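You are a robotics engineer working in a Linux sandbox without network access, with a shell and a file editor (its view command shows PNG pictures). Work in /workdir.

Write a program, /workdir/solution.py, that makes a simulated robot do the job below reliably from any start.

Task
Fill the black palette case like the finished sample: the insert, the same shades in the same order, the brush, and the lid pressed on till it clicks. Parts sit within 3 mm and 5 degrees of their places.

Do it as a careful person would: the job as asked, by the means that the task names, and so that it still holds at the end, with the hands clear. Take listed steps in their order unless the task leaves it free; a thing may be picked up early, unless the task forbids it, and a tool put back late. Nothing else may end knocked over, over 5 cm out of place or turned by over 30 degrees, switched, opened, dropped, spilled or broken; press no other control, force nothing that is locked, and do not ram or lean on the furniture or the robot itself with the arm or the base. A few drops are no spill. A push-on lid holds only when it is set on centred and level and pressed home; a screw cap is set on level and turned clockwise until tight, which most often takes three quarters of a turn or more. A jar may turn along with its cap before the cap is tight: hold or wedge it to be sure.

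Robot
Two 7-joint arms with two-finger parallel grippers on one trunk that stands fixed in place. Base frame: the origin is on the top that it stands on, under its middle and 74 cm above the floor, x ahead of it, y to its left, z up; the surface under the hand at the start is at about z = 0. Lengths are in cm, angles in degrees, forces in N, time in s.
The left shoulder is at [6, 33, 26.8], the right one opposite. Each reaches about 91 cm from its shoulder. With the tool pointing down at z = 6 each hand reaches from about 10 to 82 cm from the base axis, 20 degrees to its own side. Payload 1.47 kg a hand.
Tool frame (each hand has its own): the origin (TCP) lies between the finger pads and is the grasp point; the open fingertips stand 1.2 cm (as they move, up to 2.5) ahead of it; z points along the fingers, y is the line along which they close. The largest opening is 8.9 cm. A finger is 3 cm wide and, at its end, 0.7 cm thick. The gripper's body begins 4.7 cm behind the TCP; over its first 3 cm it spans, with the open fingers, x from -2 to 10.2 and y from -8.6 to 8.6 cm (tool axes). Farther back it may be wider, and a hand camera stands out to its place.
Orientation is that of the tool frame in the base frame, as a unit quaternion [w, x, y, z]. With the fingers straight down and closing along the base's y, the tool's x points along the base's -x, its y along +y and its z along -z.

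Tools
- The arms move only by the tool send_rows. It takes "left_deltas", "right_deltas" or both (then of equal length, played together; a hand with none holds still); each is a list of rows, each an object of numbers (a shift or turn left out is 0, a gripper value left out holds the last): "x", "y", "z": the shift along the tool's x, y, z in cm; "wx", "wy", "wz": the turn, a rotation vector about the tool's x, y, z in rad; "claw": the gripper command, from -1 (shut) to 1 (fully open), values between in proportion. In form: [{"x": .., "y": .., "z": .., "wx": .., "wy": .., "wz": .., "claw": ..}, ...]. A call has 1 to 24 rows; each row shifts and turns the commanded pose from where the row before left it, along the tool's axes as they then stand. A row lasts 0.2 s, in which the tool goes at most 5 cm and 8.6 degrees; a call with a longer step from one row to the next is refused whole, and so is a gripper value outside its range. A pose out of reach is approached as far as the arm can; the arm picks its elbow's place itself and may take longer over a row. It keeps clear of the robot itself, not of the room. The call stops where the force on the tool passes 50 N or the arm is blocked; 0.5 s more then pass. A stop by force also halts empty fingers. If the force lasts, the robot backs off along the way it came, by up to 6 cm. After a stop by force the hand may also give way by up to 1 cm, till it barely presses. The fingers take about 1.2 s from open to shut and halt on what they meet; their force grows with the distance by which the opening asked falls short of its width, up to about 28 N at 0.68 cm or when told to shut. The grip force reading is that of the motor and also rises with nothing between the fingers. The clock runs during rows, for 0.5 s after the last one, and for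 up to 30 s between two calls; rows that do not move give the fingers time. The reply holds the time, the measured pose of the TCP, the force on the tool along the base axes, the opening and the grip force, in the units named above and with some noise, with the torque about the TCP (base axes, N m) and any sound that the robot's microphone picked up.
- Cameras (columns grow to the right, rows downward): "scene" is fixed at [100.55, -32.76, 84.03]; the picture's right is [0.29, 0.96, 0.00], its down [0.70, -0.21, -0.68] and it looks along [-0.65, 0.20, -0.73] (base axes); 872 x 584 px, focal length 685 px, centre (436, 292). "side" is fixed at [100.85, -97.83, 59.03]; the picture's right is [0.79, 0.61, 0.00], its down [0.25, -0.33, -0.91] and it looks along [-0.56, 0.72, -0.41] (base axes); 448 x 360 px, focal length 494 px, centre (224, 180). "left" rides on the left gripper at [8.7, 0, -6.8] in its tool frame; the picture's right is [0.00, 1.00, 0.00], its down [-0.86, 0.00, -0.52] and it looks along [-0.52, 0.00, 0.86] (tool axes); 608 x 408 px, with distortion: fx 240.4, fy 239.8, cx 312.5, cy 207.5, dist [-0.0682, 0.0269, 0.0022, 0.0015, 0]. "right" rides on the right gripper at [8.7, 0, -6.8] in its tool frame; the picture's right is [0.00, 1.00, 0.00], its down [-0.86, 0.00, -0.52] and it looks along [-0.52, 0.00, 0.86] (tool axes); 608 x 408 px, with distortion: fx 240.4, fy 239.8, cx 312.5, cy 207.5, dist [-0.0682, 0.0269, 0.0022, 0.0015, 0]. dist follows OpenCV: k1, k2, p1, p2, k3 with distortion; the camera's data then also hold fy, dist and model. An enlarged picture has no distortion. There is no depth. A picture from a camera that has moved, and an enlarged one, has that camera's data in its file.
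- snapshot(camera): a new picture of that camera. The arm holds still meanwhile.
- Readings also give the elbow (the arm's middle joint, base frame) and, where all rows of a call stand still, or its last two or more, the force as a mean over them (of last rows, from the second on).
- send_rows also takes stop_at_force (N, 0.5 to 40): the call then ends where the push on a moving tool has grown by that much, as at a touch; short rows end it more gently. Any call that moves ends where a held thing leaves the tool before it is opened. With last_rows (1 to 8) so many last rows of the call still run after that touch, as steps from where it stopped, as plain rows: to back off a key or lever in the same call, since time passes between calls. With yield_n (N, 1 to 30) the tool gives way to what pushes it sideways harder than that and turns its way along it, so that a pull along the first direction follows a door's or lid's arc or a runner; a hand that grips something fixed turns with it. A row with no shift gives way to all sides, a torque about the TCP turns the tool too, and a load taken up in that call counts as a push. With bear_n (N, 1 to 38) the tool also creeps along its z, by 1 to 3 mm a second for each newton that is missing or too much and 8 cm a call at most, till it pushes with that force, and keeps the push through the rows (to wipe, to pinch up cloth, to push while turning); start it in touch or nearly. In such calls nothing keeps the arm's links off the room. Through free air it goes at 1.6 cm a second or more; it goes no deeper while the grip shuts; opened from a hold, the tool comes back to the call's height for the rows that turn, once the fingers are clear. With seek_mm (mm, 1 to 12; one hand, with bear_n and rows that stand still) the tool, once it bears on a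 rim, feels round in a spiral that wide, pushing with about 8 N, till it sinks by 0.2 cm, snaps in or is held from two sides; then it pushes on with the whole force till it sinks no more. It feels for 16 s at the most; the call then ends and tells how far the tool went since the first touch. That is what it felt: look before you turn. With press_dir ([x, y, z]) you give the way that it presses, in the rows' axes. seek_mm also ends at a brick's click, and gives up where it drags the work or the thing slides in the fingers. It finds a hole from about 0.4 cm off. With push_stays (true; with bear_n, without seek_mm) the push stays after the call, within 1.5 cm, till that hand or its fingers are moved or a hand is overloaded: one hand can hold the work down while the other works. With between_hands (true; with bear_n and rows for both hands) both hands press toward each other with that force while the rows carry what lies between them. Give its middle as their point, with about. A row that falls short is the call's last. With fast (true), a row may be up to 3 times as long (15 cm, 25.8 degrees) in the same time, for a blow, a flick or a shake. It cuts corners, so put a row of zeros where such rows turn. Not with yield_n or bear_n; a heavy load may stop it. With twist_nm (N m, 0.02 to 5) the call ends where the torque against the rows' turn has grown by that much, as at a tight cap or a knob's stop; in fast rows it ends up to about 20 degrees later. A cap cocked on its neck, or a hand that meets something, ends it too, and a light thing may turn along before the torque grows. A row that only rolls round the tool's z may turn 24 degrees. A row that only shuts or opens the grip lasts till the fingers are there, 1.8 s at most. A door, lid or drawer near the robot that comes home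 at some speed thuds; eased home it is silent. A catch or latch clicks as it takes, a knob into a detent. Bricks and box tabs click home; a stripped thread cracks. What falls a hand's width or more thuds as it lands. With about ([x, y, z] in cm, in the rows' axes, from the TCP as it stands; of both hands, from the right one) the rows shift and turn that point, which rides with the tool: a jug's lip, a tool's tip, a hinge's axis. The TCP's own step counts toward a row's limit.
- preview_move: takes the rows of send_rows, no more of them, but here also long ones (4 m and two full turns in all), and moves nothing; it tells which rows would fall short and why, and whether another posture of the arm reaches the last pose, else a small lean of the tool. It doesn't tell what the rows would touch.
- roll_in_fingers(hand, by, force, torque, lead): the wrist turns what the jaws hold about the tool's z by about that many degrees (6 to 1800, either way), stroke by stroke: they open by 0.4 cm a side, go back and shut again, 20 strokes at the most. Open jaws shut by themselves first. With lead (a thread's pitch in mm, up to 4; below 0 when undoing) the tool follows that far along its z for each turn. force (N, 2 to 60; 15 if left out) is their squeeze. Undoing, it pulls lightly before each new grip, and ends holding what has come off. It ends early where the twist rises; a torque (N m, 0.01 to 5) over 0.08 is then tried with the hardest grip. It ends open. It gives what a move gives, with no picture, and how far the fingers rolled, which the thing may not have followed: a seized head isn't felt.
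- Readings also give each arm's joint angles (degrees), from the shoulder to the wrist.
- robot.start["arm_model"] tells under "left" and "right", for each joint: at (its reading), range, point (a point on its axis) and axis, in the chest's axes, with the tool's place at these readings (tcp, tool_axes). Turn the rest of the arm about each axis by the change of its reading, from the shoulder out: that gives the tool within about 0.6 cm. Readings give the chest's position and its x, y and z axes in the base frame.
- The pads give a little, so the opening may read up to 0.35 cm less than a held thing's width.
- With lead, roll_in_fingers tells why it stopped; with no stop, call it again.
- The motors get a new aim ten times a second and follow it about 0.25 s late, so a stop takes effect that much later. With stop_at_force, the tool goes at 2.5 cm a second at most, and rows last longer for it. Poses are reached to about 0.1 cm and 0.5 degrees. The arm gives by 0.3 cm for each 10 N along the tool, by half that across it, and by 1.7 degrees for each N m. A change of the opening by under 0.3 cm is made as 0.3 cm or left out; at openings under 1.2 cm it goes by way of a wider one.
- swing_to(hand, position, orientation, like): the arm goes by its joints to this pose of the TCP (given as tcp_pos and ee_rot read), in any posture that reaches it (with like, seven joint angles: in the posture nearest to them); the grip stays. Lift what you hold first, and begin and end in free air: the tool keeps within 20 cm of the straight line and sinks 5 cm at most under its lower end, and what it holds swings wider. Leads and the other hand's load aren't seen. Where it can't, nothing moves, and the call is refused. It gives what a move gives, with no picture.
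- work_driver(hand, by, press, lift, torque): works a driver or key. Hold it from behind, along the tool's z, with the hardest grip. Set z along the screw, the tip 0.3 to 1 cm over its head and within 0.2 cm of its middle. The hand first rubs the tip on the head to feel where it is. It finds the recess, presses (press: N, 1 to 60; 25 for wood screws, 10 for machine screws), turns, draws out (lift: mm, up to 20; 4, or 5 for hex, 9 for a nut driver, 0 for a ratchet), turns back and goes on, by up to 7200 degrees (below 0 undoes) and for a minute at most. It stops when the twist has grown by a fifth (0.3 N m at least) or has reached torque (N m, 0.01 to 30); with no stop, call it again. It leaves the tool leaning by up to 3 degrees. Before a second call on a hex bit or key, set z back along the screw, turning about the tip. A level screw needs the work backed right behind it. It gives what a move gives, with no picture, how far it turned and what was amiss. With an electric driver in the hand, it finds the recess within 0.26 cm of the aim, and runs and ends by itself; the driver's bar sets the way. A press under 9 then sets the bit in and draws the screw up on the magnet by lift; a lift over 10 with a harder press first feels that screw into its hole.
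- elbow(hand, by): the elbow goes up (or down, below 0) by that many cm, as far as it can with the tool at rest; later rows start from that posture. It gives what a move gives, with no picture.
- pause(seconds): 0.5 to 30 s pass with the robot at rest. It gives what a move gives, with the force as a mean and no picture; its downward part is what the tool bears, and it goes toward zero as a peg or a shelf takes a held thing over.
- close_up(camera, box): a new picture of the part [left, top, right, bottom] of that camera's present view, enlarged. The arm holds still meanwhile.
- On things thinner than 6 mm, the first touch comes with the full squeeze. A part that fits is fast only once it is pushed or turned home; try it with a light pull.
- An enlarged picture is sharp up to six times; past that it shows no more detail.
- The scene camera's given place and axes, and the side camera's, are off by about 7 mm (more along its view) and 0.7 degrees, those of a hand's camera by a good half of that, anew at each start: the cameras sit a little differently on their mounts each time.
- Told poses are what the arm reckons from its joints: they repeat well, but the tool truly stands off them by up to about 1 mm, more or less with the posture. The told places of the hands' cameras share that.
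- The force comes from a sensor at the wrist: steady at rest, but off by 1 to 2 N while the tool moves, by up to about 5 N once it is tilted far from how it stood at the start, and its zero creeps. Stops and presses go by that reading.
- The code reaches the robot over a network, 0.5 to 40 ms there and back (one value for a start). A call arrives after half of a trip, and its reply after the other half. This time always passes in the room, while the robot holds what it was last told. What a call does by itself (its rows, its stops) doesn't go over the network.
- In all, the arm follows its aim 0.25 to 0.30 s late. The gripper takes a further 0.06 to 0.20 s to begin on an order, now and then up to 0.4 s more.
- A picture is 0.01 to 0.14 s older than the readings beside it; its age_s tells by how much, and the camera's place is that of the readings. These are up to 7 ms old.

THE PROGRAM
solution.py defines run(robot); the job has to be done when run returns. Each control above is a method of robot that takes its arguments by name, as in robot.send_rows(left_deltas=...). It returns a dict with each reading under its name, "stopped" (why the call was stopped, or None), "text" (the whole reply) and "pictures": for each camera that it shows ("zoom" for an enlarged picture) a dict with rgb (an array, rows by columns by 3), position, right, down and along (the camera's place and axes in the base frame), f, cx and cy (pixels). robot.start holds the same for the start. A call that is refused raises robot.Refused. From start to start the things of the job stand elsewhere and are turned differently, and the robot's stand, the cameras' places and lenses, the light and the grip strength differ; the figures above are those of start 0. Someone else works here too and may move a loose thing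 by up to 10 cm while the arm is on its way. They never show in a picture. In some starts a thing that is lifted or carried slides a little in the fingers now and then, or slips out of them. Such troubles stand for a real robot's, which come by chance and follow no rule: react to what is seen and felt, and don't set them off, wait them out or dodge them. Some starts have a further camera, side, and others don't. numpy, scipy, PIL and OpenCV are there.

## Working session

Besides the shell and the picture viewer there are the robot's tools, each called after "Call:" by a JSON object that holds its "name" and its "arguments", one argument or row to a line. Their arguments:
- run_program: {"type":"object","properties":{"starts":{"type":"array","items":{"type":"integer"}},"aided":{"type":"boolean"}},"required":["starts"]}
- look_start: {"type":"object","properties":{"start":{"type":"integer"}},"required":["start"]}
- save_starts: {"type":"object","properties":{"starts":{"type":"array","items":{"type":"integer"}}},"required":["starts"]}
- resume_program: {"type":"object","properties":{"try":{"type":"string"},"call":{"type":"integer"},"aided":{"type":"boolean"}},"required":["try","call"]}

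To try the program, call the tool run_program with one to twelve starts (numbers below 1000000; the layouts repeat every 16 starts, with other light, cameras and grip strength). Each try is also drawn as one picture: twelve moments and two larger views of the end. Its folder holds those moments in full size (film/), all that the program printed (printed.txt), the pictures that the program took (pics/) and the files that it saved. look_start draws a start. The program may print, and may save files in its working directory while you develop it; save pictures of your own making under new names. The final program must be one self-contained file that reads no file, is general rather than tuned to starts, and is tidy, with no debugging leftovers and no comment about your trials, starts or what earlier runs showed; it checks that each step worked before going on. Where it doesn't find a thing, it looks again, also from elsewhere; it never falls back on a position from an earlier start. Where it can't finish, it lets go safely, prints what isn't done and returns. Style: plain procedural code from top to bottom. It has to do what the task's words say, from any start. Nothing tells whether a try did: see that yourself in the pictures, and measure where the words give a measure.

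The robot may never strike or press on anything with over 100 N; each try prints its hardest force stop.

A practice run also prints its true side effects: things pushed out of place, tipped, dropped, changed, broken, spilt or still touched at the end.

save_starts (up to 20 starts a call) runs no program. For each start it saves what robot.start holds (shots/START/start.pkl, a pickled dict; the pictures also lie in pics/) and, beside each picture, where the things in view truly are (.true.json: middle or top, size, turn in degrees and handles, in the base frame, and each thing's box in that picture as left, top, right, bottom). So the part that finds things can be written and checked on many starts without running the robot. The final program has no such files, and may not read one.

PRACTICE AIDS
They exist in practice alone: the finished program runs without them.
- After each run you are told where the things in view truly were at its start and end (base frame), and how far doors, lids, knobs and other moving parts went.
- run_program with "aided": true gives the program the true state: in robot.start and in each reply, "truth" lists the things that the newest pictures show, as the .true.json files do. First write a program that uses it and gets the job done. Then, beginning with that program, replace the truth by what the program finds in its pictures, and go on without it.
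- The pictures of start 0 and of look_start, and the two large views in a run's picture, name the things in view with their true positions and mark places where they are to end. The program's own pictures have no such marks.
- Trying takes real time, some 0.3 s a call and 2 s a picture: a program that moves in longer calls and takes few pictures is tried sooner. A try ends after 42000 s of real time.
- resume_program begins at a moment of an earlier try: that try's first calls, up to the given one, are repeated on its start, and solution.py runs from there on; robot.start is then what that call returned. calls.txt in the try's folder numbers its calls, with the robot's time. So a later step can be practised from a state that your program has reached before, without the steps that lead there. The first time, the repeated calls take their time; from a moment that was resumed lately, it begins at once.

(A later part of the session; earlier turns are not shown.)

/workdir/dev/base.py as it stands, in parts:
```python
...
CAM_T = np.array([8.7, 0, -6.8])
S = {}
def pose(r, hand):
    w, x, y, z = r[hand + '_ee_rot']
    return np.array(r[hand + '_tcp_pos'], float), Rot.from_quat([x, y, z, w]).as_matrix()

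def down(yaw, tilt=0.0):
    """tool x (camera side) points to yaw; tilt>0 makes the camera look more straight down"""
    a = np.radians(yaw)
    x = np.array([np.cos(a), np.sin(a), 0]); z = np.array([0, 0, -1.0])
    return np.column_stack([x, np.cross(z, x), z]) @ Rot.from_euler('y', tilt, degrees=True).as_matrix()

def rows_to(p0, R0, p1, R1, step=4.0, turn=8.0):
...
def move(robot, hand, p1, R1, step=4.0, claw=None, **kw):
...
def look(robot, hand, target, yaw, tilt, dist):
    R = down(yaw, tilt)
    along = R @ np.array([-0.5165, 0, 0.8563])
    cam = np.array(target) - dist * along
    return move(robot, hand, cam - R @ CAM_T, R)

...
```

Call:
{"name": "run_program", "arguments": {
  "starts": [0],
  "aided": true
}}

```text
start 0: the program ran to its end; ended at 17 s after 21 calls; force stops 0; side effects: none; picture: runs/002_start0/film.png
truly, at the start (base frame, cm): palette insert middle [22.3, 5.8, 1.5], turned -42.0 degrees; pink eyeshadow middle [52.6, -37.2, 2.3], turned 135.0 degrees; cream eyeshadow middle [44.4, -29.1, 2.3], turned 135.0 degrees; purple eyeshadow middle [62.4, -27.3, 2.3], turned 135.0 degrees; orange eyeshadow middle [54.3, -19.2, 2.3], turned 135.0 degrees; brown eyeshadow middle [53.5, -28.3, 2.3], turned 135.0 degrees; eye brush middle [30.6, 6.6, 2.1], turned 135.0 degrees; palette lid middle [13.7, -6.2, 1.4], turned 43.0 degrees; blue eyeshadow middle [48.5, -33.2, 2.3], turned 135.0 degrees; finished sample middle [30.1, -23.6, 3.9], turned 135.0 degrees; green eyeshadow middle [49.4, -24.2, 2.3], turned 135.0 degrees; palette case middle [37.7, -16.0, 1.5], turned 135.0 degrees; palette kit board middle [38.4, -15.3, 1.1], turned 135.0 degrees
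truly, at the end (base frame, cm): palette insert middle [22.3, 5.8, 1.5], turned -42.0 degrees; pink eyeshadow middle [52.6, -37.2, 2.3], turned 135.0 degrees; cream eyeshadow middle [44.4, -29.1, 2.3], turned 135.0 degrees; purple eyeshadow middle [62.4, -27.3, 2.3], turned 135.0 degrees; orange eyeshadow middle [54.3, -19.2, 2.3], turned 135.0 degrees; brown eyeshadow middle [53.5, -28.3, 2.3], turned 135.0 degrees; eye brush middle [30.6, 6.6, 2.1], turned 135.0 degrees; palette lid middle [13.7, -6.2, 1.4], turned 43.0 degrees; green eyeshadow middle [49.4, -24.2, 2.3], turned 135.0 degrees; blue eyeshadow middle [48.5, -33.2, 2.3], turned 135.0 degrees; palette case middle [37.7, -16.0, 1.5], turned 135.0 degrees; palette kit board middle [38.4, -15.3, 1.1], turned 135.0 degrees; finished sample middle [30.1, -23.6, 3.9], turned 135.0 degrees
7.5, 'fy': 239.8, 'dist': array([-0.0682,  0.0269,  0.0022,  0.0015,  0.    ]), 'model': 'radial', 'age_s': 0.022} (408, 608, 3)
sample_z 1.41 times; it has an f, cx and cy of its own {'position': array([ 22.69, -16.27,  20.99]), 'right': array([0.7077, 0.7065, 0.0019]), 'down': array([ 0.6016, -0.6041,  0.5226]), 'along': array([ 0.3703, -0.3687, -0.8526]), 'f': 337.9, 'cx': 305.3, 'cy': 276.8, 'age_s': 0.042} (410, 608, 3)
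move [23.4  5.8 12.4] err [-0.03 -0.03  0.1 ] rot [ 0.36  0.51 -0.07] [165.7, -21.8, -102.8, 128.0, -9.2, 54.8, -110.9] F [-0.5, 0.2, -0.1] w 8.88 t 12.3 []
insert taken {'position': array([16.81,  5.72, 21.32]), 'right': array([-0.003 ,  1.    , -0.0042]), 'down': array([0.9635, 0.004 , 0.2678]), 'along': array([ 0.2678, -0.0033, -0.9635]), 'f': 240.4, 'cx': 312.5, 'cy': 207.5, 'fy': 239.8, 'dist': array([-0.0682,  0.0269,  0.0022,  0.0015,  0.    ]), 'model': 'radial', 'age_s': 0.023} (408, 608, 3)
insert_z 1.96 times; it has an f, cx and cy of its own {'position': array([16.8 ,  5.73, 21.32]), 'right': array([-0.003 ,  1.    , -0.0037]), 'down': array([0.9631, 0.0038, 0.269 ]), 'along': array([ 0.269 , -0.0028, -0.9631]), 'f': 471.0, 'cx': 306.1, 'cy': 206.8, 'age_s': 0.043} (410, 608, 3)
move [30.18  6.18 10.61] err [ 0.05 -0.06  0.02] rot [-0.08 -0.41  0.08] [167.5, -26.6, -106.3, 127.4, -34.3, 49.6, -141.9] F [0.2, -0.7, 0.3] w 8.88 t 14.0 []
brush_z 2.97 times; it has an f, cx and cy of its own {'position': array([24.02, -0.13, 17.31]), 'right': array([-0.7064,  0.7079,  0.0031]), 'down': array([0.6048, 0.6012, 0.5223]), 'along': array([ 0.3678,  0.3708, -0.8528]), 'f': 715.0, 'cx': 306.1, 'cy': 205.3, 'age_s': 0.026} (410, 608, 3)
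move [ 49.84 -24.2    9.2 ] err [-0.09 -0.07 -0.13] rot [0.11 0.34 0.23] [122.1, -23.9, -109.3, 130.5, -31.9, 46.3, -145.2] F [0.2, 0.3, 0.1] w 8.88 t 16.6 []
pan taken {'position': array([ 41.12, -24.29,  15.88]), 'right': array([ 0.0035,  1.    , -0.0012]), 'down': array([ 0.8598, -0.0024,  0.5106]), 'along': array([ 0.5106, -0.0029, -0.8598]), 'f': 240.4, 'cx': 312.5, 'cy': 207.5, 'fy': 239.8, 'dist': array([-0.0682,  0.0269,  0.0022,  0.0015,  0.    ]), 'model': 'radial', 'age_s': 0.039} (408, 608, 3)
pan_z 5.42 times; it has an f, cx and cy of its own {'position': array([ 41.12, -24.29,  15.88]), 'right': array([ 0.0035,  1.    , -0.0016]), 'down': array([ 0.8596, -0.0022,  0.5109]), 'along': array([ 0.5109, -0.0032, -0.8596]), 'f': 1302.5, 'cx': 307.2, 'cy': 205.2, 'age_s': 0.026} (410, 608, 3)
```

```bash
cd /workdir; ls runs/002_start0 runs/002_start0/pics; cut -c1-420 runs/002_start0/printed.txt | head -50; cat runs/002_start0/calls.txt | cut -c1-200 | head; python3 -c "
import pickle, numpy as np, cv2
P=pickle.load(open('runs/002_start0/P.pkl','rb'))
k=list(P); print(k)
ims=[cv2.resize(P[n]['rgb'][:,:,::-1],(608,410)) for n in k]
cv2.imwrite('tmp/a.png',np.vstack([np.hstack(ims[0:3]),np.hstack(ims[3:6])]))
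cv2.imwrite('tmp/b.png',np.vstack([np.hstack(ims[6:9]),np.hstack([ims[9],ims[10],ims[12]])]))
"
```

```text
runs/002_start0:
P.pkl
calls.txt
film
film.png
pics
printed.txt
solution.py

runs/002_start0/pics:
000_left.json
000_left.png
000_right.json
000_right.png
000_scene.json
000_scene.png
000_side.json
000_side.png
003_right.json
003_right.png
006_right.json
006_right.png
007_zoom.json
007_zoom.png
008_zoom.json
008_zoom.png
010_right.json
010_right.png
011_zoom.json
011_zoom.png
013_right.json
013_right.png
014_zoom.json
014_zoom.png
017_right.json
017_right.png
018_zoom.json
018_zoom.png
020_zoom.json
020_zoom.png
022_right.json
022_right.png
023_zoom.json
023_zoom.png
[{'name': 'palette insert', 'centre': [22.3, 5.8, 1.5], 'size': [15.9, 5.1, 1.1], 'yaw': -42.0, 'tilt': 0, 'foot_top_z': [0.9, 2.0]}, {'name': 'pink eyeshadow', 'centre': [52.6, -37.2, 2.3], 'size': [2.6, 2.6, 0.4], 'yaw': 135.0, 'tilt': 0, 'foot_top_z': [2.1, 2.5]}, {'name': 'cream eyeshadow', 'centre': [44.4, -29.1, 2.3], 'size': [2.6, 2.6, 0.4], 'yaw': 135.0, 'tilt': 0, 'foot_top_z': [2.1, 2.5]}, {'name': 'purple 
move [40 35 30] err [ 0.01 -0.04 -0.04] rot [ 0.11 -0.   -0.11] [17.8, -28.5, -16.9, 130.7, -8.1, 76.8, -175.3] F [-0.1, -0.2, 0.0] w 8.88 t 2.5 []
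time_s: 2.5
left_tcp_pos: [40.01, 34.96, 29.96]
left_ee_rot: [0.0, -0.001, 1.0, -0.001]
left_wrist_force: [-0.1, -0.2, 0.0]
left_torque: [0.04, -0.02, 0.01]
left_gripper_width: 8.88
left_grip_force: 0.0
left_joint angles: [17.8, -28.5, -16.9, 130.7, -8.1, 76.8, -175.3]
left_elbow: [-2.7, 37.41, 54.91]
right_tcp_pos: [40.22, -32.82, 31.01]
right_ee_rot: [0.0, -0.001, 1.0, 0.001]
right_wrist_force: [0.2, 0.0, 0.1]
right_torque: [0.0, 0.04, 0.0]
right_gripper_width: 8.88
right_grip_force: 0.1
right_joint angles: [75.0, -52.0, -49.1, 126.0, -36.5, 93.1, -142.8]
right_elbow: [4.39, -54.3, 47.61]
left joints allow a turn about the tool's z of: [0.0, -360.0]
chest position: [-0.0, -0.01, 26.8]
chest axes: [[1.0, 0.0001, 0.0], [-0.0001, 1.0, 0.0], [0.0, 0.0, 1.0]]
move [ 41.58 -16.    36.69] err [ 0.    0.05 -0.  ] rot [-0.11  0.1  -0.03] [138.9, -27.1, -100.1, 82.3, -6.5, 116.6, -138.5] F [-0.2, -0.2, 0.1] w 8.88 t 4.0 []
over taken {'position': array([ 37.64, -16.07,  46.96]), 'right': array([-6.0e-04,  1.0e+00,  2.2e-03]), 'down': array([1.e+00, 6.e-04, 6.e-04]), 'along': array([ 6.0e-04,  2.2e-03, -1.0e+00]), 'f': 240.4, 'cx': 312.5, 'cy': 207.5, 'fy': 239.8, 'dist': array([-0.0682,  0.0269,  0.0022,  0.0015,  0.    ]), 'model': 'radial', 'age_s': 0.017} (408, 608, 3)
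move [ 40.47 -13.23  11.69] err [ 0.02 -0.12 -0.08] rot [0.36 0.19 0.17] [153.0, -47.6, -105.3, 108.4, -40.0, 95.9, -159.6] F [-0.2, 0.3, -0.2] w 8.88 t 6.0 []
case taken {'position': array([ 37.66, -16.11,  21.84]), 'right': array([-0.7078,  0.7063, -0.007 ]), 'down': array([ 0.7064,  0.7079, -0.002 ]), 'along': array([ 0.0035, -0.0064, -1.    ]), 'f': 240.4, 'cx': 312.5, 'cy': 207.5, 'fy': 239.8, 'dist': array([-0.0682,  0.0269,  0.0022,  0.0015,  0.    ]), 'model': 'radial', 'age_s': 0.032} (408, 608, 3)
case_z 1.96 times; it has an f, cx and cy of its own {'position': array([ 37.65, -16.1 ,  21.84]), 'right': array([-0.7081,  0.7061, -0.007 ]), 'down': array([ 0.7061,  0.7081, -0.002 ]), 'along': array([ 0.0035, -0.0063, -1.    ]), 'f': 471.0, 'cx': 306.1, 'cy': 206.8, 'age_s': 0.019} (410, 608, 3)
case_z2 3.47 times; it has an f, cx and cy of its own {'position': array([ 37.65, -16.1 ,  21.84]), 'right': array([-0.7081,  0.7061, -0.007 ]), 'down': array([ 0.7061,  0.7081, -0.0018]), 'along': array([ 0.0037, -0.0062, -1.    ]), 'f': 834.2, 'cx': 561.6, 'cy': 205.6, 'age_s': 0.039} (410, 608, 3)
move [ 37.28 -15.58  10.61] err [ 0.09 -0.05  0.02] rot [-0.23  0.34  0.03] [97.3, -25.5, -69.6, 147.9, -33.3, 46.5, -80.8] F [0.4, -0.1, 0.2] w 8.88 t 9.0 []
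case2 taken {'position': array([31.24, -9.61, 17.41]), 'right': array([0.7088, 0.7054, 0.0029]), 'down': array([ 0.6047, -0.6096,  0.5127]), 'along': array([ 0.3634, -0.3616, -0.8586]), 'f': 240.4, 'cx': 312.5, 'cy': 207.5, 'fy': 239.8, 'dist': array([-0.0682,  0.0269,  0.0022,  0.0015,  0.    ]), 'model': 'radial', 'age_s': 0.018} (408, 608, 3)
case2_z 1.41 times; it has an f, cx and cy of its own {'position': array([31.24, -9.61, 17.41]), 'right': array([0.7089, 0.7053, 0.003 ]), 'down': array([ 0.6045, -0.6098,  0.5127]), 'along': array([ 0.3634, -0.3616, -0.8586]), 'f': 337.9, 'cx': 305.3, 'cy': 276.8, 'age_s': 0.028} (410, 608, 3)
move [ 28.95 -22.45  14.33] err [-0.08  0.09 -0.02] rot [-0.18 -0.42  0.03] [70.9, -54.5, -45.8, 163.0, -39.8, 67.0, -77.0] F [0.5, 0.4, 0.1] w 8.88 t 10.2 []
sample taken {'position': array([ 22.69, -16.28,  20.99]), 'right': array([0.7076, 0.7066, 0.0025]), 'down': array([ 0.6014, -0.6042,  0.5227]), 'along': array([ 0.3708, -0.3684, -0.8526]), 'f': 240.4, 'cx': 312.5, 'cy': 207.5, 'fy': 239.8, 'dist': array([-0.0682,  0.0269,  0.0022,  0.0015,  0.    ]), 'model': 'radial', 'age_s': 0.022} (408, 608, 3)
sample_z 1.41 times; it has an f, cx and cy of its own {'position': array([ 22.69, -16.27,  20.99]), 'right': array([0.7077, 0.7065, 0.0019]), 'down': array([ 0.6016, -0.6041,  0.5226]), 'along': array([ 0.3703, -0.3687, -0.8526]), 'f': 337.9, 'cx': 305.3, 'cy': 276.8, 'age_s': 0.042} (410, 608, 3)
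move [23.4  5.8 12.4] err [-0.03 -0.03  0.1 ] rot [ 0.36  0.51 -0.07] [165.7, -21.8, -102.8, 128.0, -9.2, 54.8, -110.9] F [-0.5, 0.2, -0.1] w 8.88 t 12.3 []
insert taken {'position': array([16.81,  5.72, 21.32]), 'right': array([-0.003 ,  1.    , -0.0042]), 'down': array([0.9635, 0.004 , 0.2678]), 'along': array([ 0.2678, -0.0033, -0.9635]), 'f': 240.4, 'cx': 312.5, 'cy': 207.5, 'fy': 239.8, 'dist': array([-0.0682,  0.0269,  0.0022,  0.0015,  0.    ]), 'model': 'radial', 'age_s': 0.023} (408, 608, 3)
insert_z 1.96 times; it has an f, cx and cy of its own {'position': array([16.8 ,  5.73, 21.32]), 'right': array([-0.003 ,  1.    , -0.0037]), 'down': array([0.9631, 0.0038, 0.269 ]), 'along': array([ 0.269 , -0.0028, -0.9631]), 'f': 471.0, 'cx': 306.1, 'cy': 206.8, 'age_s': 0.043} (410, 608, 3)
move [30.18  6.18 10.61] err [ 0.05 -0.06  0.02] rot [-0.08 -0.41  0.08] [167.5, -26.6, -106.3, 127.4, -34.3, 49.6, -141.9] F [0.2, -0.7, 0.3] w 8.88 t 14.0 []
brush_z 2.97 times; it has an f, cx and cy of its own {'position': array([24.02, -0.13, 17.31]), 'right': array([-0.7064,  0.7079,  0.0031]), 'down': array([0.6048, 0.6012, 0.5223]), 'along': array([ 0.3678,  0.3708, -0.8528]), 'f': 715.0, 'cx': 306.1, 'cy': 205.3, 'age_s': 0.026} (410, 608, 3)
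move [ 49.84 -24.2    9.2 ] err [-0.09 -0.07 -0.13] rot [0.11 0.34 0.23] [122.1, -23.9, -109.3, 130.5, -31.9, 46.3, -145.2] F [0.2, 0.3, 0.1] w 8.88 t 16.6 []
pan taken {'position': array([ 41.12, -24.29,  15.88]), 'right': array([ 0.0035,  1.    , -0.0012]), 'down': array([ 0.8598, -0.0024,  0.5106]), 'along': array([ 0.5106, -0.0029, -0.8598]), 'f': 240.4, 'cx': 312.5, 'cy': 207.5, 'fy': 239.8, 'dist': array([-0.0682,  0.0269,  0.0022,  0.0015,  0.    ]), 'model': 'radial', 'age_s': 0.039} (408, 608, 3)
pan_z 5.42 times; it has an f, cx and cy of its own {'position': array([ 41.12, -24.29,  15.88]), 'right': array([ 0.0035,  1.    , -0.0016]), 'down': array([ 0.8596, -0.0022,  0.5109]), 'along': array([ 0.5109, -0.0032, -0.8596]), 'f': 1302.5, 'cx': 307.2, 'cy': 205.2, 'age_s': 0.026} (410, 608, 3)
1 2.5 s send_rows
2 4.0 s send_rows
3 4.0 s snapshot
4 6.0 s send_rows
5 6.0 s snapshot
6 6.0 s close_up
7 6.0 s close_up
8 9.0 s send_rows
9 9.0 s snapshot
10 9.0 s close_up
['over', 'case', 'case_z', 'case_z2', 'case2', 'case2_z', 'sample', 'sample_z', 'insert', 'insert_z', 'brush_z', 'pan', 'pan_z']
```

View /workdir/tmp/a.png

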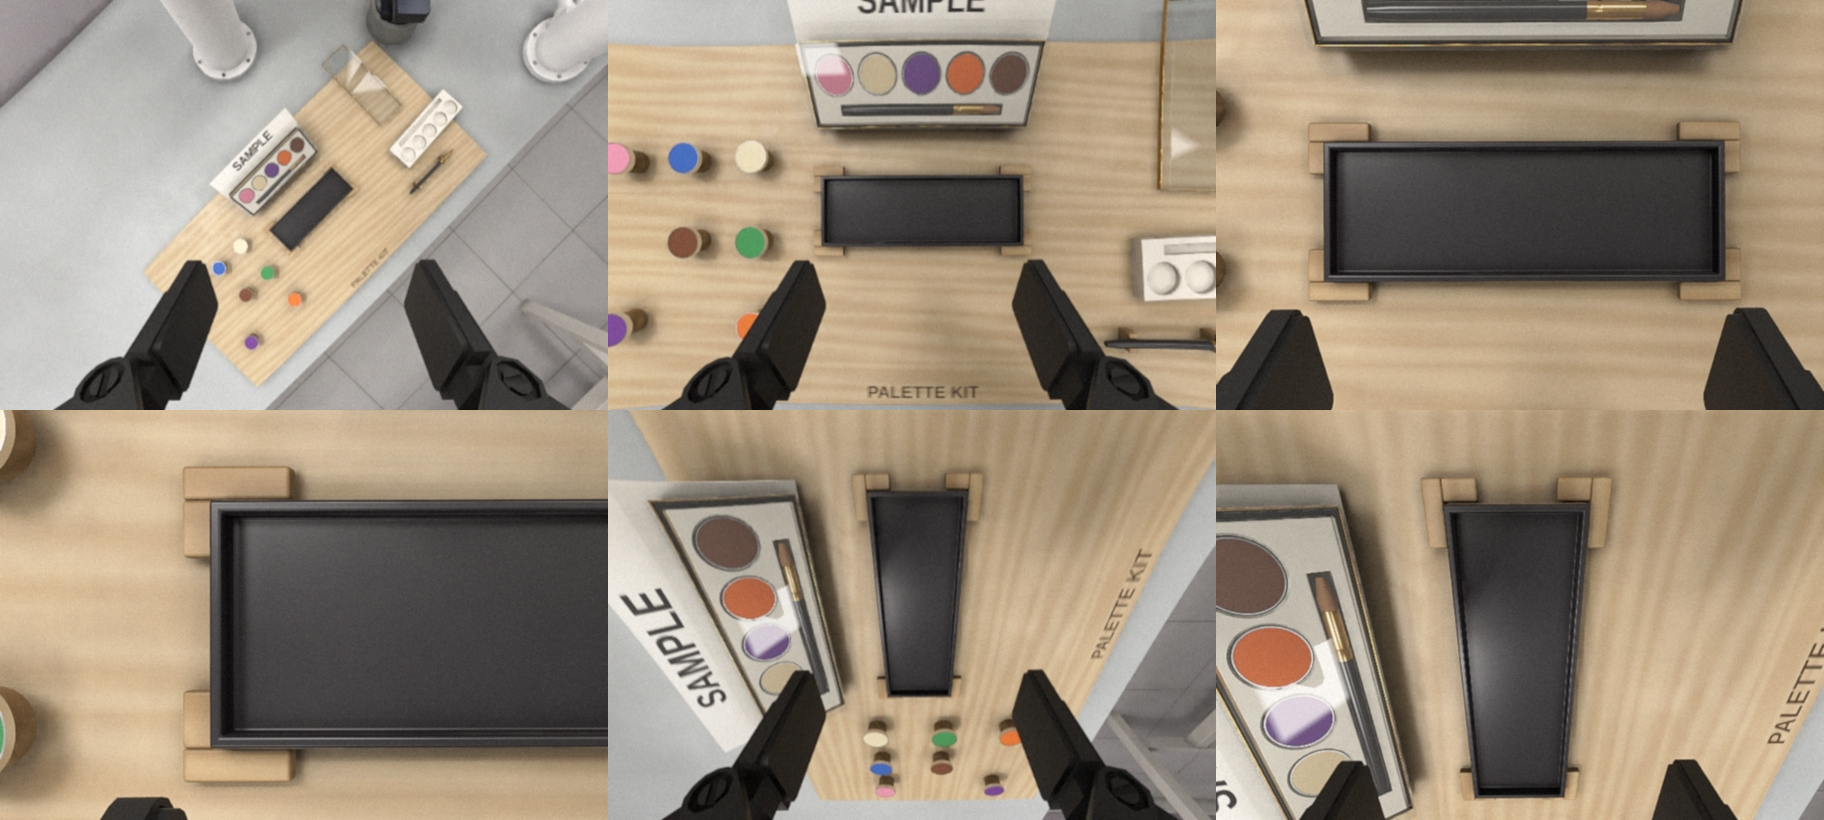

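View /workdir/tmp/b.png

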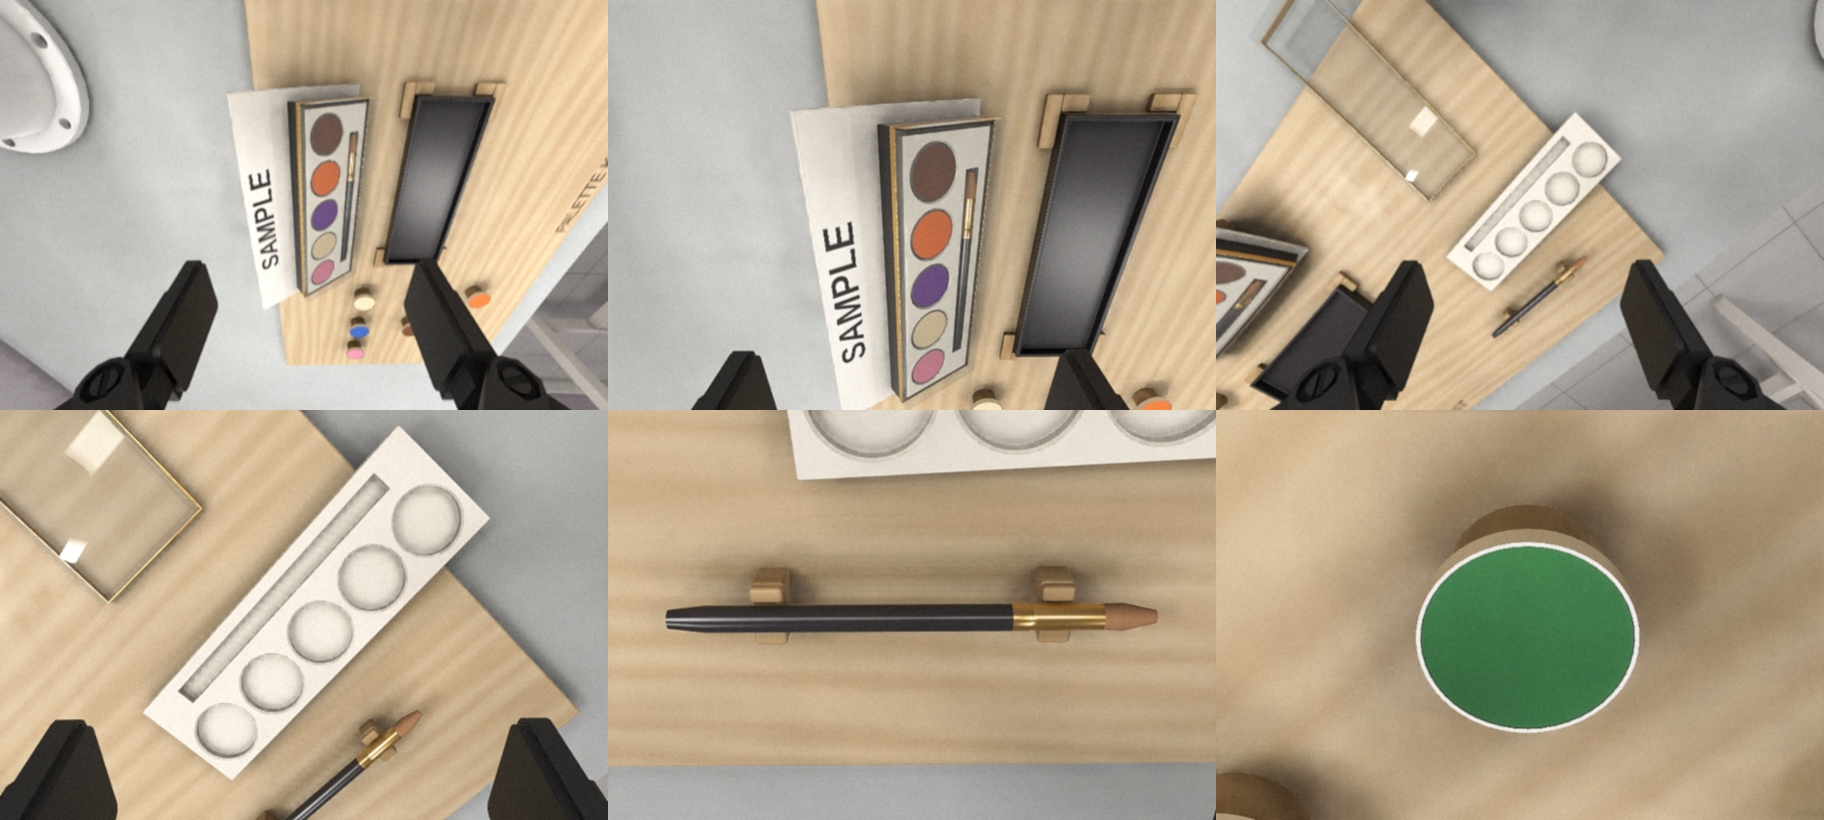

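```bash
cd /workdir; cat > dev/ex2.py <<'EOF'
def campose(r):
    return list(r['pictures'].values())[0]
def run(robot):
    S['r'] = S['r0'] = robot.start
    P = {}
    def shot(name, target=None, half=None, cam='right'):
        if target is None:
            r = robot.snapshot(camera=cam)
        else:
            p, R = pose(S['r'], cam)
            Rc = R @ np.array([[0,1,0],[-0.8563,0,-0.5165],[-0.5165,0,0.8563]]).T
            d = Rc.T @ (np.array(target) - p - R @ CAM_T)
            u, v = 312.5 + 240 * d[0] / d[2], 207.5 + 240 * d[1] / d[2]
            h = 240 * half / d[2]
            box = [int(max(0, u - h)), int(max(0, v - h * .67)), int(min(608, u + h)), int(min(408, v + h * .67))]
            r = robot.close_up(camera=cam, box=box)
        P[name] = campose(r)
    move(robot, 'left', [40, 35, 30], down(170))
    # accuracy test
    tgt, R = np.array([47, -7, 8.]), down(135)
    move(robot, 'right', tgt, R)
    robot.pause(seconds=1); S['r'] = robot.pause(seconds=1)
    print('after pause', pose(S['r'], 'right')[0] - tgt)
    for i in range(4): move(robot, 'right', tgt, R)
    for d in (0.02, 0.05, 0.1, -0.02, -0.05, -0.1):
        p0 = pose(S['r'], 'right')[0]
        S['r'] = robot.send_rows(right_deltas=[dict(y=d), {}, {}])
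        print('step', d, np.round(R.T @ (pose(S['r'], 'right')[0] - p0), 3))
    for i in range(3):
        p0 = pose(S['r'], 'right')[0]
        S['r'] = robot.send_rows(right_deltas=[{}, {}])
        print('zero', np.round(R.T @ (pose(S['r'], 'right')[0] - p0), 3))
    for claw in (1, 0.5, 0.3, 0.15, -0.2, -0.42, -0.8, -1):
        move(robot, 'right', [47, -7, 4.0], R, claw=claw)
        S['r'] = robot.send_rows(right_deltas=[dict(z=0.1)] * 24, stop_at_force=3)
        print('TOUCH', claw, S['r']['right_gripper_width'], S['r']['right_tcp_pos'], S['r']['right_wrist_force'], S['r']['stopped'], S['r']['time_s'])
        S['r'] = robot.pause(seconds=0.5)
        print('   ', S['r']['right_tcp_pos'], S['r']['right_wrist_force'])
    print(S['r']['text'])
    move(robot, 'right', [47, -7, 14.0], R, claw=1)
    # low views
    look(robot, 'right', [37.7, -16, 2], 45, -35, 25)
    shot('low'); shot('low_case', [32.5, -10.8, 1.5], 4); shot('low_samp', [25.5, -17, 3], 4)
    look(robot, 'right', [30.1, -23.6, 3], 135, -35, 32)
    shot('low2'); shot('low2_samp', [24.5, -17.5, 3.5], 6)
    look(robot, 'right', [22.3, 5.8, 2], 0, -35, 22)
    shot('low3'); shot('low3_ins', [27, 1.5, 1.5], 4.5); shot('low3_lid', [18.7, -1.5, 1.5], 5.5); shot('low3_br', [33, 4.2, 2], 3.5)
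    look(robot, 'right', [19, -1.3, 2], 45, 5, 15)
    shot('lid'); shot('lid_z', [18, -2.2, 2], 4)
    move(robot, 'right', [47, -7, 20.0], down(45))
    look(robot, 'right', [54.3, -19.2, 2], 45, -38, 20)
    shot('low_pan', [54.3, -19.2, 2], 3.5)
    pickle.dump(P, open('P.pkl', 'wb'))
EOF
cat dev/base.py dev/ex2.py > solution.py
```

```text
(no output)
```

Call:
{"name": "run_program", "arguments": {
  "starts": [0]
}}

```text
start 0: the program ran to its end; ended at 78 s after 60 calls; force stops 0; side effects: none; picture: runs/003_start0/film.png
truly, at the start (base frame, cm): palette insert middle [22.3, 5.8, 1.5], turned -42.0 degrees; pink eyeshadow middle [52.6, -37.2, 2.3], turned 135.0 degrees; cream eyeshadow middle [44.4, -29.1, 2.3], turned 135.0 degrees; purple eyeshadow middle [62.4, -27.3, 2.3], turned 135.0 degrees; orange eyeshadow middle [54.3, -19.2, 2.3], turned 135.0 degrees; brown eyeshadow middle [53.5, -28.3, 2.3], turned 135.0 degrees; eye brush middle [30.6, 6.6, 2.1], turned 135.0 degrees; palette lid middle [13.7, -6.2, 1.4], turned 43.0 degrees; blue eyeshadow middle [48.5, -33.2, 2.3], turned 135.0 degrees; finished sample middle [30.1, -23.6, 3.9], turned 135.0 degrees; green eyeshadow middle [49.4, -24.2, 2.3], turned 135.0 degrees; palette case middle [37.7, -16.0, 1.5], turned 135.0 degrees; palette kit board middle [38.4, -15.3, 1.1], turned 135.0 degrees
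truly, at the end (base frame, cm): palette insert middle [22.3, 5.8, 1.5], turned -42.0 degrees; pink eyeshadow middle [52.6, -37.2, 2.3], turned 135.0 degrees; cream eyeshadow middle [44.4, -29.1, 2.3], turned 135.0 degrees; purple eyeshadow middle [62.4, -27.3, 2.3], turned 135.0 degrees; orange eyeshadow middle [54.3, -19.2, 2.3], turned 135.0 degrees; brown eyeshadow middle [53.5, -28.3, 2.3], turned 135.0 degrees; eye brush middle [30.6, 6.6, 2.1], turned 135.0 degrees; palette lid middle [13.7, -6.2, 1.4], turned 43.0 degrees; green eyeshadow middle [49.4, -24.2, 2.3], turned 135.0 degrees; palette kit board middle [38.4, -15.3, 1.1], turned 135.0 degrees; palette case middle [37.7, -16.0, 1.5], turned 135.0 degrees; blue eyeshadow middle [48.5, -33.2, 2.3], turned 135.0 degrees; finished sample middle [30.1, -23.6, 3.9], turned 135.0 degrees
2, 0.4] stopped in row 8 (right hand): the force on the tool changed by as much as was asked; the commanded pose now lies on the row's line, as far along as the tool got 55.1
    [47.05, -6.99, 3.42] [0.1, 0.0, 0.0]
move [47. -7.  4.] err [-0.05 -0.02 -0.01] rot [0.   0.   0.03] [157.4, -36.1, -123.0, 122.3, -44.0, 45.3, -72.2] F [0.4, 0.0, -0.1] w 0.0 t 57.4 []
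TOUCH -1 0.0 [46.97, -7.07, 3.36] [0.2, 0.0, 0.4] stopped in row 9 (right hand): the force on the tool changed by as much as was asked; the commanded pose now lies on the row's line, as far along as the tool got 59.7
    [46.98, -7.06, 3.36] [0.1, -0.1, 0.2]
time_s: 60.7
left_tcp_pos: [40.05, 34.88, 30.07]
left_ee_rot: [0.0, 0.087, 0.996, -0.001]
left_wrist_force: [-0.2, -0.1, 0.0]
left_mean force: [-0.16, -0.09, -0.1]
left_torque: [0.02, -0.03, 0.01]
left_gripper_width: 8.88
left_grip_force: 0.0
left_joint angles: [40.2, -33.7, -33.5, 129.9, -18.1, 79.7, -175.4]
left_elbow: [-1.8, 43.4, 53.61]
right_tcp_pos: [46.98, -7.06, 3.36]
right_ee_rot: [0.0, 0.383, 0.924, 0.0]
right_wrist_force: [0.1, -0.1, 0.2]
right_mean force: [0.13, -0.07, 0.3]
right_torque: [0.02, 0.02, 0.01]
right_gripper_width: 0.0
right_grip_force: 22.6
right_joint angles: [158.0, -36.9, -123.9, 122.3, -45.0, 44.8, -71.6]
right_elbow: [26.09, -36.4, 48.5]
chest position: [-0.0, -0.01, 26.8]
chest axes: [[1.0, 0.0, 0.0], [0.0, 1.0, 0.0], [0.0, 0.0, 1.0]]
move [47. -7. 14.] err [-0.05 -0.04 -0.01] rot [-0.02  0.26 -0.08] [145.2, -26.3, -107.4, 119.9, -30.4, 55.8, -80.8] F [-0.2, -0.2, -0.2] w 6.72 t 61.8 []
move [46.06 -7.64 11.55] err [0.13 0.02 0.04] rot [-0.15 -0.17  0.53] [175.6, -55.6, -118.1, 80.9, -40.1, 106.8, 16.7] F [-0.2, 0.1, -0.1] w 8.88 t 64.7 []
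move [ 17.21 -10.71  15.39] err [-0.08 -0.11  0.02] rot [-0.29  0.19 -0.32] [156.3, -46.3, -62.0, 148.1, -50.1, 100.3, -9.2] F [0.1, -0.3, -0.2] w 8.88 t 67.7 []
move [31.39  5.8  10.33] err [ 0.18 -0.03  0.05] rot [-0.01 -0.06  0.36] [170.7, -51.9, -112.0, 104.4, -18.5, 74.9, 66.3] F [-0.4, 0.3, 0.1] w 8.88 t 71.6 []
move [17.96 -2.34  7.94] err [-0.15 -0.06 -0.08] rot [ 0.07  0.24 -0.07] [133.4, -32.1, -69.7, 157.4, -51.8, 41.9, 62.3] F [0.1, 0.3, -0.2] w 8.88 t 73.9 []
move [47. -7. 20.] err [ 0.06  0.03 -0.06] rot [ 0.51 -0.04 -0.03] [137.0, -42.5, -88.3, 113.0, -44.0, 74.2, 19.0] F [-0.1, -0.2, -0.2] w 8.88 t 76.1 []
move [ 59.7  -13.8    9.13] err [-2.11  1.05  1.9 ] rot [-0.14  6.81  0.01] [175.1, -75.7, -98.7, 56.0, -70.4, 122.0, 6.0] F [-0.3, 0.2, 0.2] w 8.88 t 77.8 []
```

```bash
cd /workdir; sed 's/stopped in row.*got//' runs/003_start0/printed.txt | grep -v '^move \[47. -7.  4' | cut -c1-150 | head -34; python3 -c "
import pickle, numpy as np, cv2
P=pickle.load(open('runs/003_start0/P.pkl','rb'))
k=['low_case','low_samp','low2_samp','low3_ins','low3_lid','low3_br','lid_z','low_pan','low3']
ims=[cv2.resize(P[n]['rgb'][:,:,::-1],(608,410)) for n in k]
cv2.imwrite('tmp/a.png',np.vstack([np.hstack(ims[0:3]),np.hstack(ims[3:6]),np.hstack(ims[6:9])]))
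"
```

```text
move [40 35 30] err [ 0.1  -0.02  0.08] rot [ 0.11 -0.01 -0.02] [40.2, -33.7, -33.6, 129.8, -18.1, 79.7, -175.4] F [-0.1, 0.0, 0.0] w 8.88 t 3.1 []
move [47. -7.  8.] err [ 0.06  0.08 -0.04] rot [ 0.02 -0.26  0.03] [157.0, -28.4, -121.8, 122.3, -33.7, 47.1, -78.7] F [0.0, 0.1, 0.0] w 8.88 t 5.7 []
after pause [ 0.07  0.04 -0.05]
move [47. -7.  8.] err [-0.06 -0.05  0.05] rot [0.09 0.21 0.13] [156.4, -28.3, -121.3, 122.4, -33.2, 47.2, -79.2] F [0.1, -0.2, -0.2] w 8.88 t 9.4 []
move [47. -7.  8.] err [ 0.01 -0.04 -0.01] rot [-0.09 -0.21  0.03] [156.6, -28.2, -121.6, 122.5, -33.7, 46.9, -78.8] F [0.2, 0.3, 0.2] w 8.88 t 10.1 [
move [47. -7.  8.] err [-0.05  0.1   0.01] rot [-0.09 -0.21  0.03] [156.8, -28.2, -121.5, 122.5, -33.7, 46.9, -78.6] F [0.1, 0.2, 0.1] w 8.88 t 10.8 [
move [47. -7.  8.] err [ 0.04 -0.07  0.02] rot [0.13 0.32 0.03] [156.4, -28.6, -121.4, 122.2, -33.4, 47.3, -79.2] F [0.0, 0.2, 0.2] w 8.88 t 11.5 []
step 0.02 [ 0.007 -0.007  0.01 ]
step 0.05 [0.021 0.092 0.02 ]
step 0.1 [-0.042  0.127  0.01 ]
step -0.02 [ 0.007 -0.007 -0.01 ]
step -0.05 [ 0.    -0.042  0.   ]
step -0.1 [ 0.021 -0.163  0.01 ]
zero [0.   0.   0.01]
zero [0. 0. 0.]
zero [ 0.    0.   -0.01]
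TOUCH 1 8.88 [47.02, -7.0, 2.13] [0.2, -0.1, 0.4]  26.3
    [47.02, -7.0, 2.13] [0.1, 0.0, 0.3]
TOUCH 0.5 6.67 [47.04, -6.97, 2.87] [0.0, -0.4, 1.0]  31.9
    [47.04, -6.97, 2.87] [-0.1, -0.2, 0.8]
TOUCH 0.3 5.8 [46.95, -7.0, 3.07] [-0.1, -0.4, 0.9]  37.2
    [46.96, -6.99, 3.08] [-0.2, -0.1, 0.7]
TOUCH 0.15 5.08 [47.01, -7.05, 3.19] [0.1, -0.3, 0.9]  42.1
    [47.02, -7.05, 3.19] [0.1, -0.1, 0.4]
TOUCH -0.2 3.6 [46.98, -6.96, 3.37] [0.0, -0.1, 0.6]  46.5
    [46.98, -6.96, 3.37] [0.0, 0.1, 0.3]
TOUCH -0.42 2.59 [46.97, -6.96, 3.42] [0.2, -0.3, 0.6]  50.9
    [46.99, -7.0, 3.43] [0.0, -0.2, 0.0]
TOUCH -0.8 0.96 [47.05, -6.99, 3.42] [0.0, -0.2, 0.4]  55.1
    [47.05, -6.99, 3.42] [0.1, 0.0, 0.0]
TOUCH -1 0.0 [46.97, -7.07, 3.36] [0.2, 0.0, 0.4]  59.7
    [46.98, -7.06, 3.36] [0.1, -0.1, 0.2]
time_s: 60.7
left_tcp_pos: [40.05, 34.88, 30.07]
```

View /workdir/tmp/a.png

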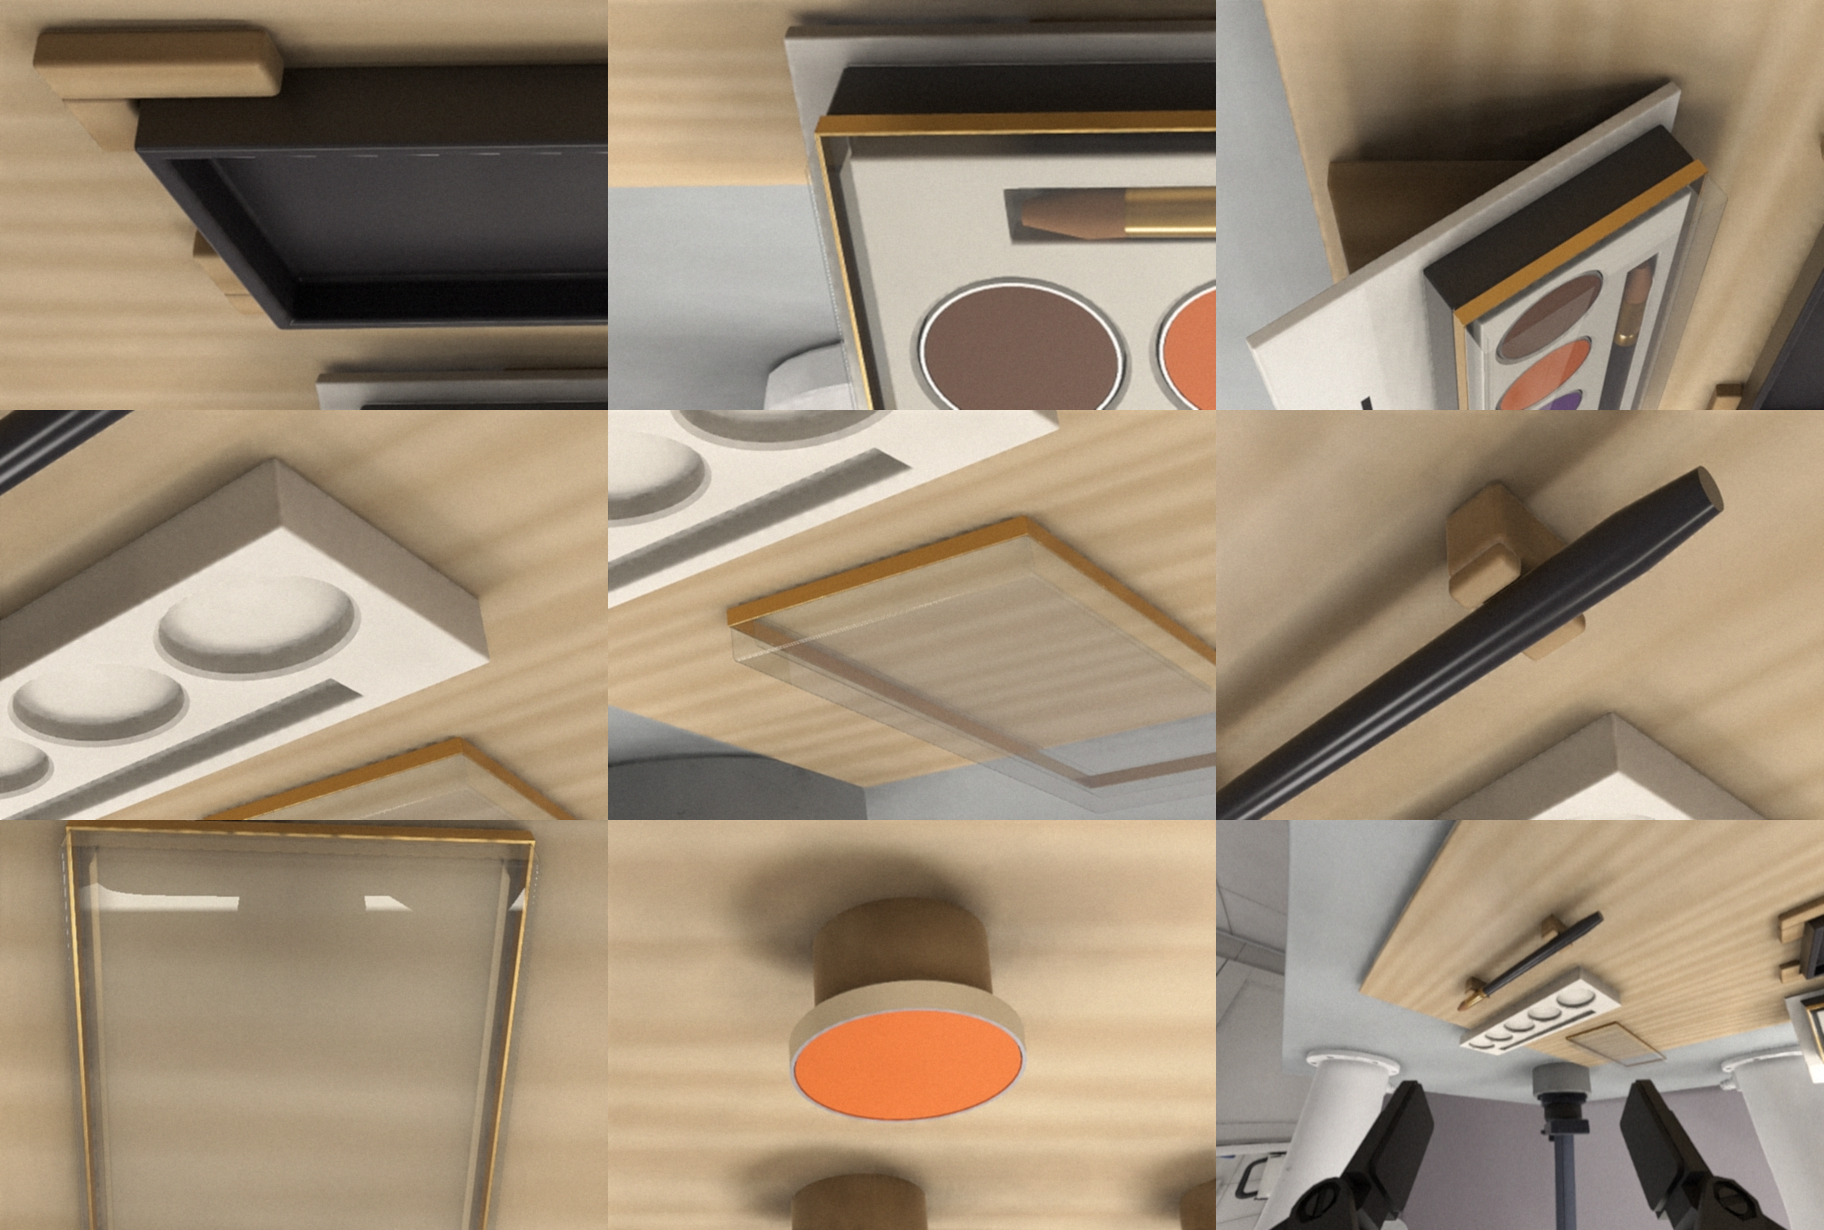

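```bash
cd /workdir; cat > dev/ex3.py <<'EOF'
def track(robot, p1, R1, step=4.0, turn=8.0, ease=True, claw=None):
    p0, R0 = S['cmd']
    p1 = np.array(p1, float)
    rv = Rot.from_matrix(R0.T @ R1).as_rotvec()
    n = max(1, int(np.ceil(np.linalg.norm(p1 - p0) / step)), int(np.ceil(np.degrees(np.linalg.norm(rv)) / turn)))
    w = np.array([1.0] * n + ([0.5, 0.2, 0.07, 0.02] if ease else [])); w /= w.sum()
    rows = []; R = R0
    for k in w:
        d = R.T @ (p1 - p0) * k
        rows.append(dict(zip(('x', 'y', 'z', 'wx', 'wy', 'wz'), map(float, (*d, *(rv * k))))))
        R = R @ Rot.from_rotvec(rv * k).as_matrix()
    if claw is not None: rows[0]['claw'] = claw
    for i in range(0, len(rows), 24):
        S['r'] = robot.send_rows(right_deltas=rows[i:i + 24])
        if S['r']['stopped']: print('stopped', S['r']['stopped'])
    S['cmd'] = (p1, R1)
def err(p1, R1):
    p, R = pose(S['r'], 'right')
    return p1 - p, Rot.from_matrix(R1 @ R.T).as_rotvec()
def show(tag, p1, R1):
    e, w = err(p1, R1)
    print(tag, np.round(e, 2), np.round(np.degrees(w), 2), end=' | ')
def run(robot):
    S['r'] = S['r0'] = robot.start
    P = {}
    def shot(name, target=None, half=None, cam='right', box=None):
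        if target is not None:
            p, R = pose(S['r'], cam)
            Rc = R @ np.array([[0,1,0],[-0.8563,0,-0.5165],[-0.5165,0,0.8563]]).T
            d = Rc.T @ (np.array(target) - p - R @ CAM_T)
            u, v = 312.5 + 240 * d[0] / d[2], 207.5 + 240 * d[1] / d[2]
            h = 240 * half / d[2]
            box = [int(max(0, u - h)), int(max(0, v - h * .67)), int(min(608, u + h)), int(min(408, v + h * .67))]
        r = robot.snapshot(camera=cam) if box is None else robot.close_up(camera=cam, box=box)
        P[name] = list(r['pictures'].values())[0]
        P[name]['read'] = {k: v for k, v in r.items() if k != 'pictures'}
    def at(target, yaw, tilt, dist, ease=True):
        R = down(yaw, tilt)
        p = np.array(target) - dist * (R @ np.array([-0.5165, 0, 0.8563])) - R @ CAM_T
        track(robot, p, R, ease=ease)
        show('first', p, R)
        for i in range(2):
            e, w = err(p, R)
            track(robot, S['cmd'][0] + 0.7 * e, Rot.from_rotvec(0.7 * w).as_matrix() @ S['cmd'][1], ease=False)
            show('fix', p, R)
        print(S['r']['right_joint angles'], S['r']['right_elbow'])
    move(robot, 'left', [35, 33, 30], down(150))
    S['cmd'] = pose(S['r'], 'right')
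    # gripper pictures
    track(robot, [45, -5, 25], down(90))
    move(robot, 'left', [45, 30, 25], down(90, -59))
    shot('grip_open', [45, -5, 28], 14, cam='left')
    track(robot, [45, -5, 25], down(180))
    shot('grip_side', [45, -5, 28], 14, cam='left')
    track(robot, [45, -5, 25], down(90), claw=-0.3)
    shot('grip_3', [45, -5, 28], 14, cam='left'); shot('fingers3')
    move(robot, 'left', [35, 33, 30], down(150))
    track(robot, [45, -5, 25], down(135), claw=1)
    case = [37.7, -16, 2]
    for i, (yaw, tilt, dist) in enumerate([(135, 15, 30), (135, 0, 18), (180, 0, 18), (90, 0, 18), (45, 0, 18), (-45, 0, 18), (-45, 25, 20), (45, 25, 20), (135, 25, 20)]):
        at(case, yaw, tilt, dist)
        shot('case%d' % i, case, 12.5)
        if i == 1:
            shot('full'); shot('fullz', box=[0, 0, 608, 408]); shot('z6', box=[260, 60, 361, 128])
    for i, (yaw, tilt, dist) in enumerate([(135, 25, 20), (45, 20, 20), (135, 0, 16)]):
        at([22.3, 5.8, 2], yaw, tilt, dist)
        shot('ins%d' % i, [22.3, 5.8, 2], 12); shot('brush%d' % i, [30.6, 6.6, 2], 8); shot('lid%d' % i, [13.7, -6.2, 1.2], 12)
        shot('well%d' % i, [22.3, 5.8, 2], 4.5)
        if i < 2: shot('pole%d' % i, [0, 0, 8], 16)
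    for i, (yaw, tilt, dist) in enumerate([(135, 25, 16), (45, 0, 14), (135, 0, 14)]):
        at([49.4, -24.2, 2.5], yaw, tilt, dist)
        shot('pan%d' % i, [49.4, -24.2, 2.5], 3.2); shot('cream%d' % i, [44.4, -29.1, 2.5], 3.2)
    for i, (yaw, tilt, dist) in enumerate([(135, 20, 24), (45, 0, 24), (90, 10, 24)]):
        at([31, -22.7, 4.5], yaw, tilt, dist)
        shot('sample%d' % i, [31, -22.7, 4.5], 13)
    track(robot, [25, -10, 15], down(90))
    for tgt in ([10, -10, 4], [7, -7, 4], [4, -4, 4], [0, 0, 20]):
        for yaw in (57, 147):
            rows = rows_to(*S['cmd'], np.array(tgt, float), down(yaw), step=100, turn=200)
            print(tgt, yaw, robot.preview_move(right_deltas=rows))
    pickle.dump(P, open('P.pkl', 'wb'))
EOF
cat dev/base.py dev/ex3.py > solution.py
```

```text
(no output)
```

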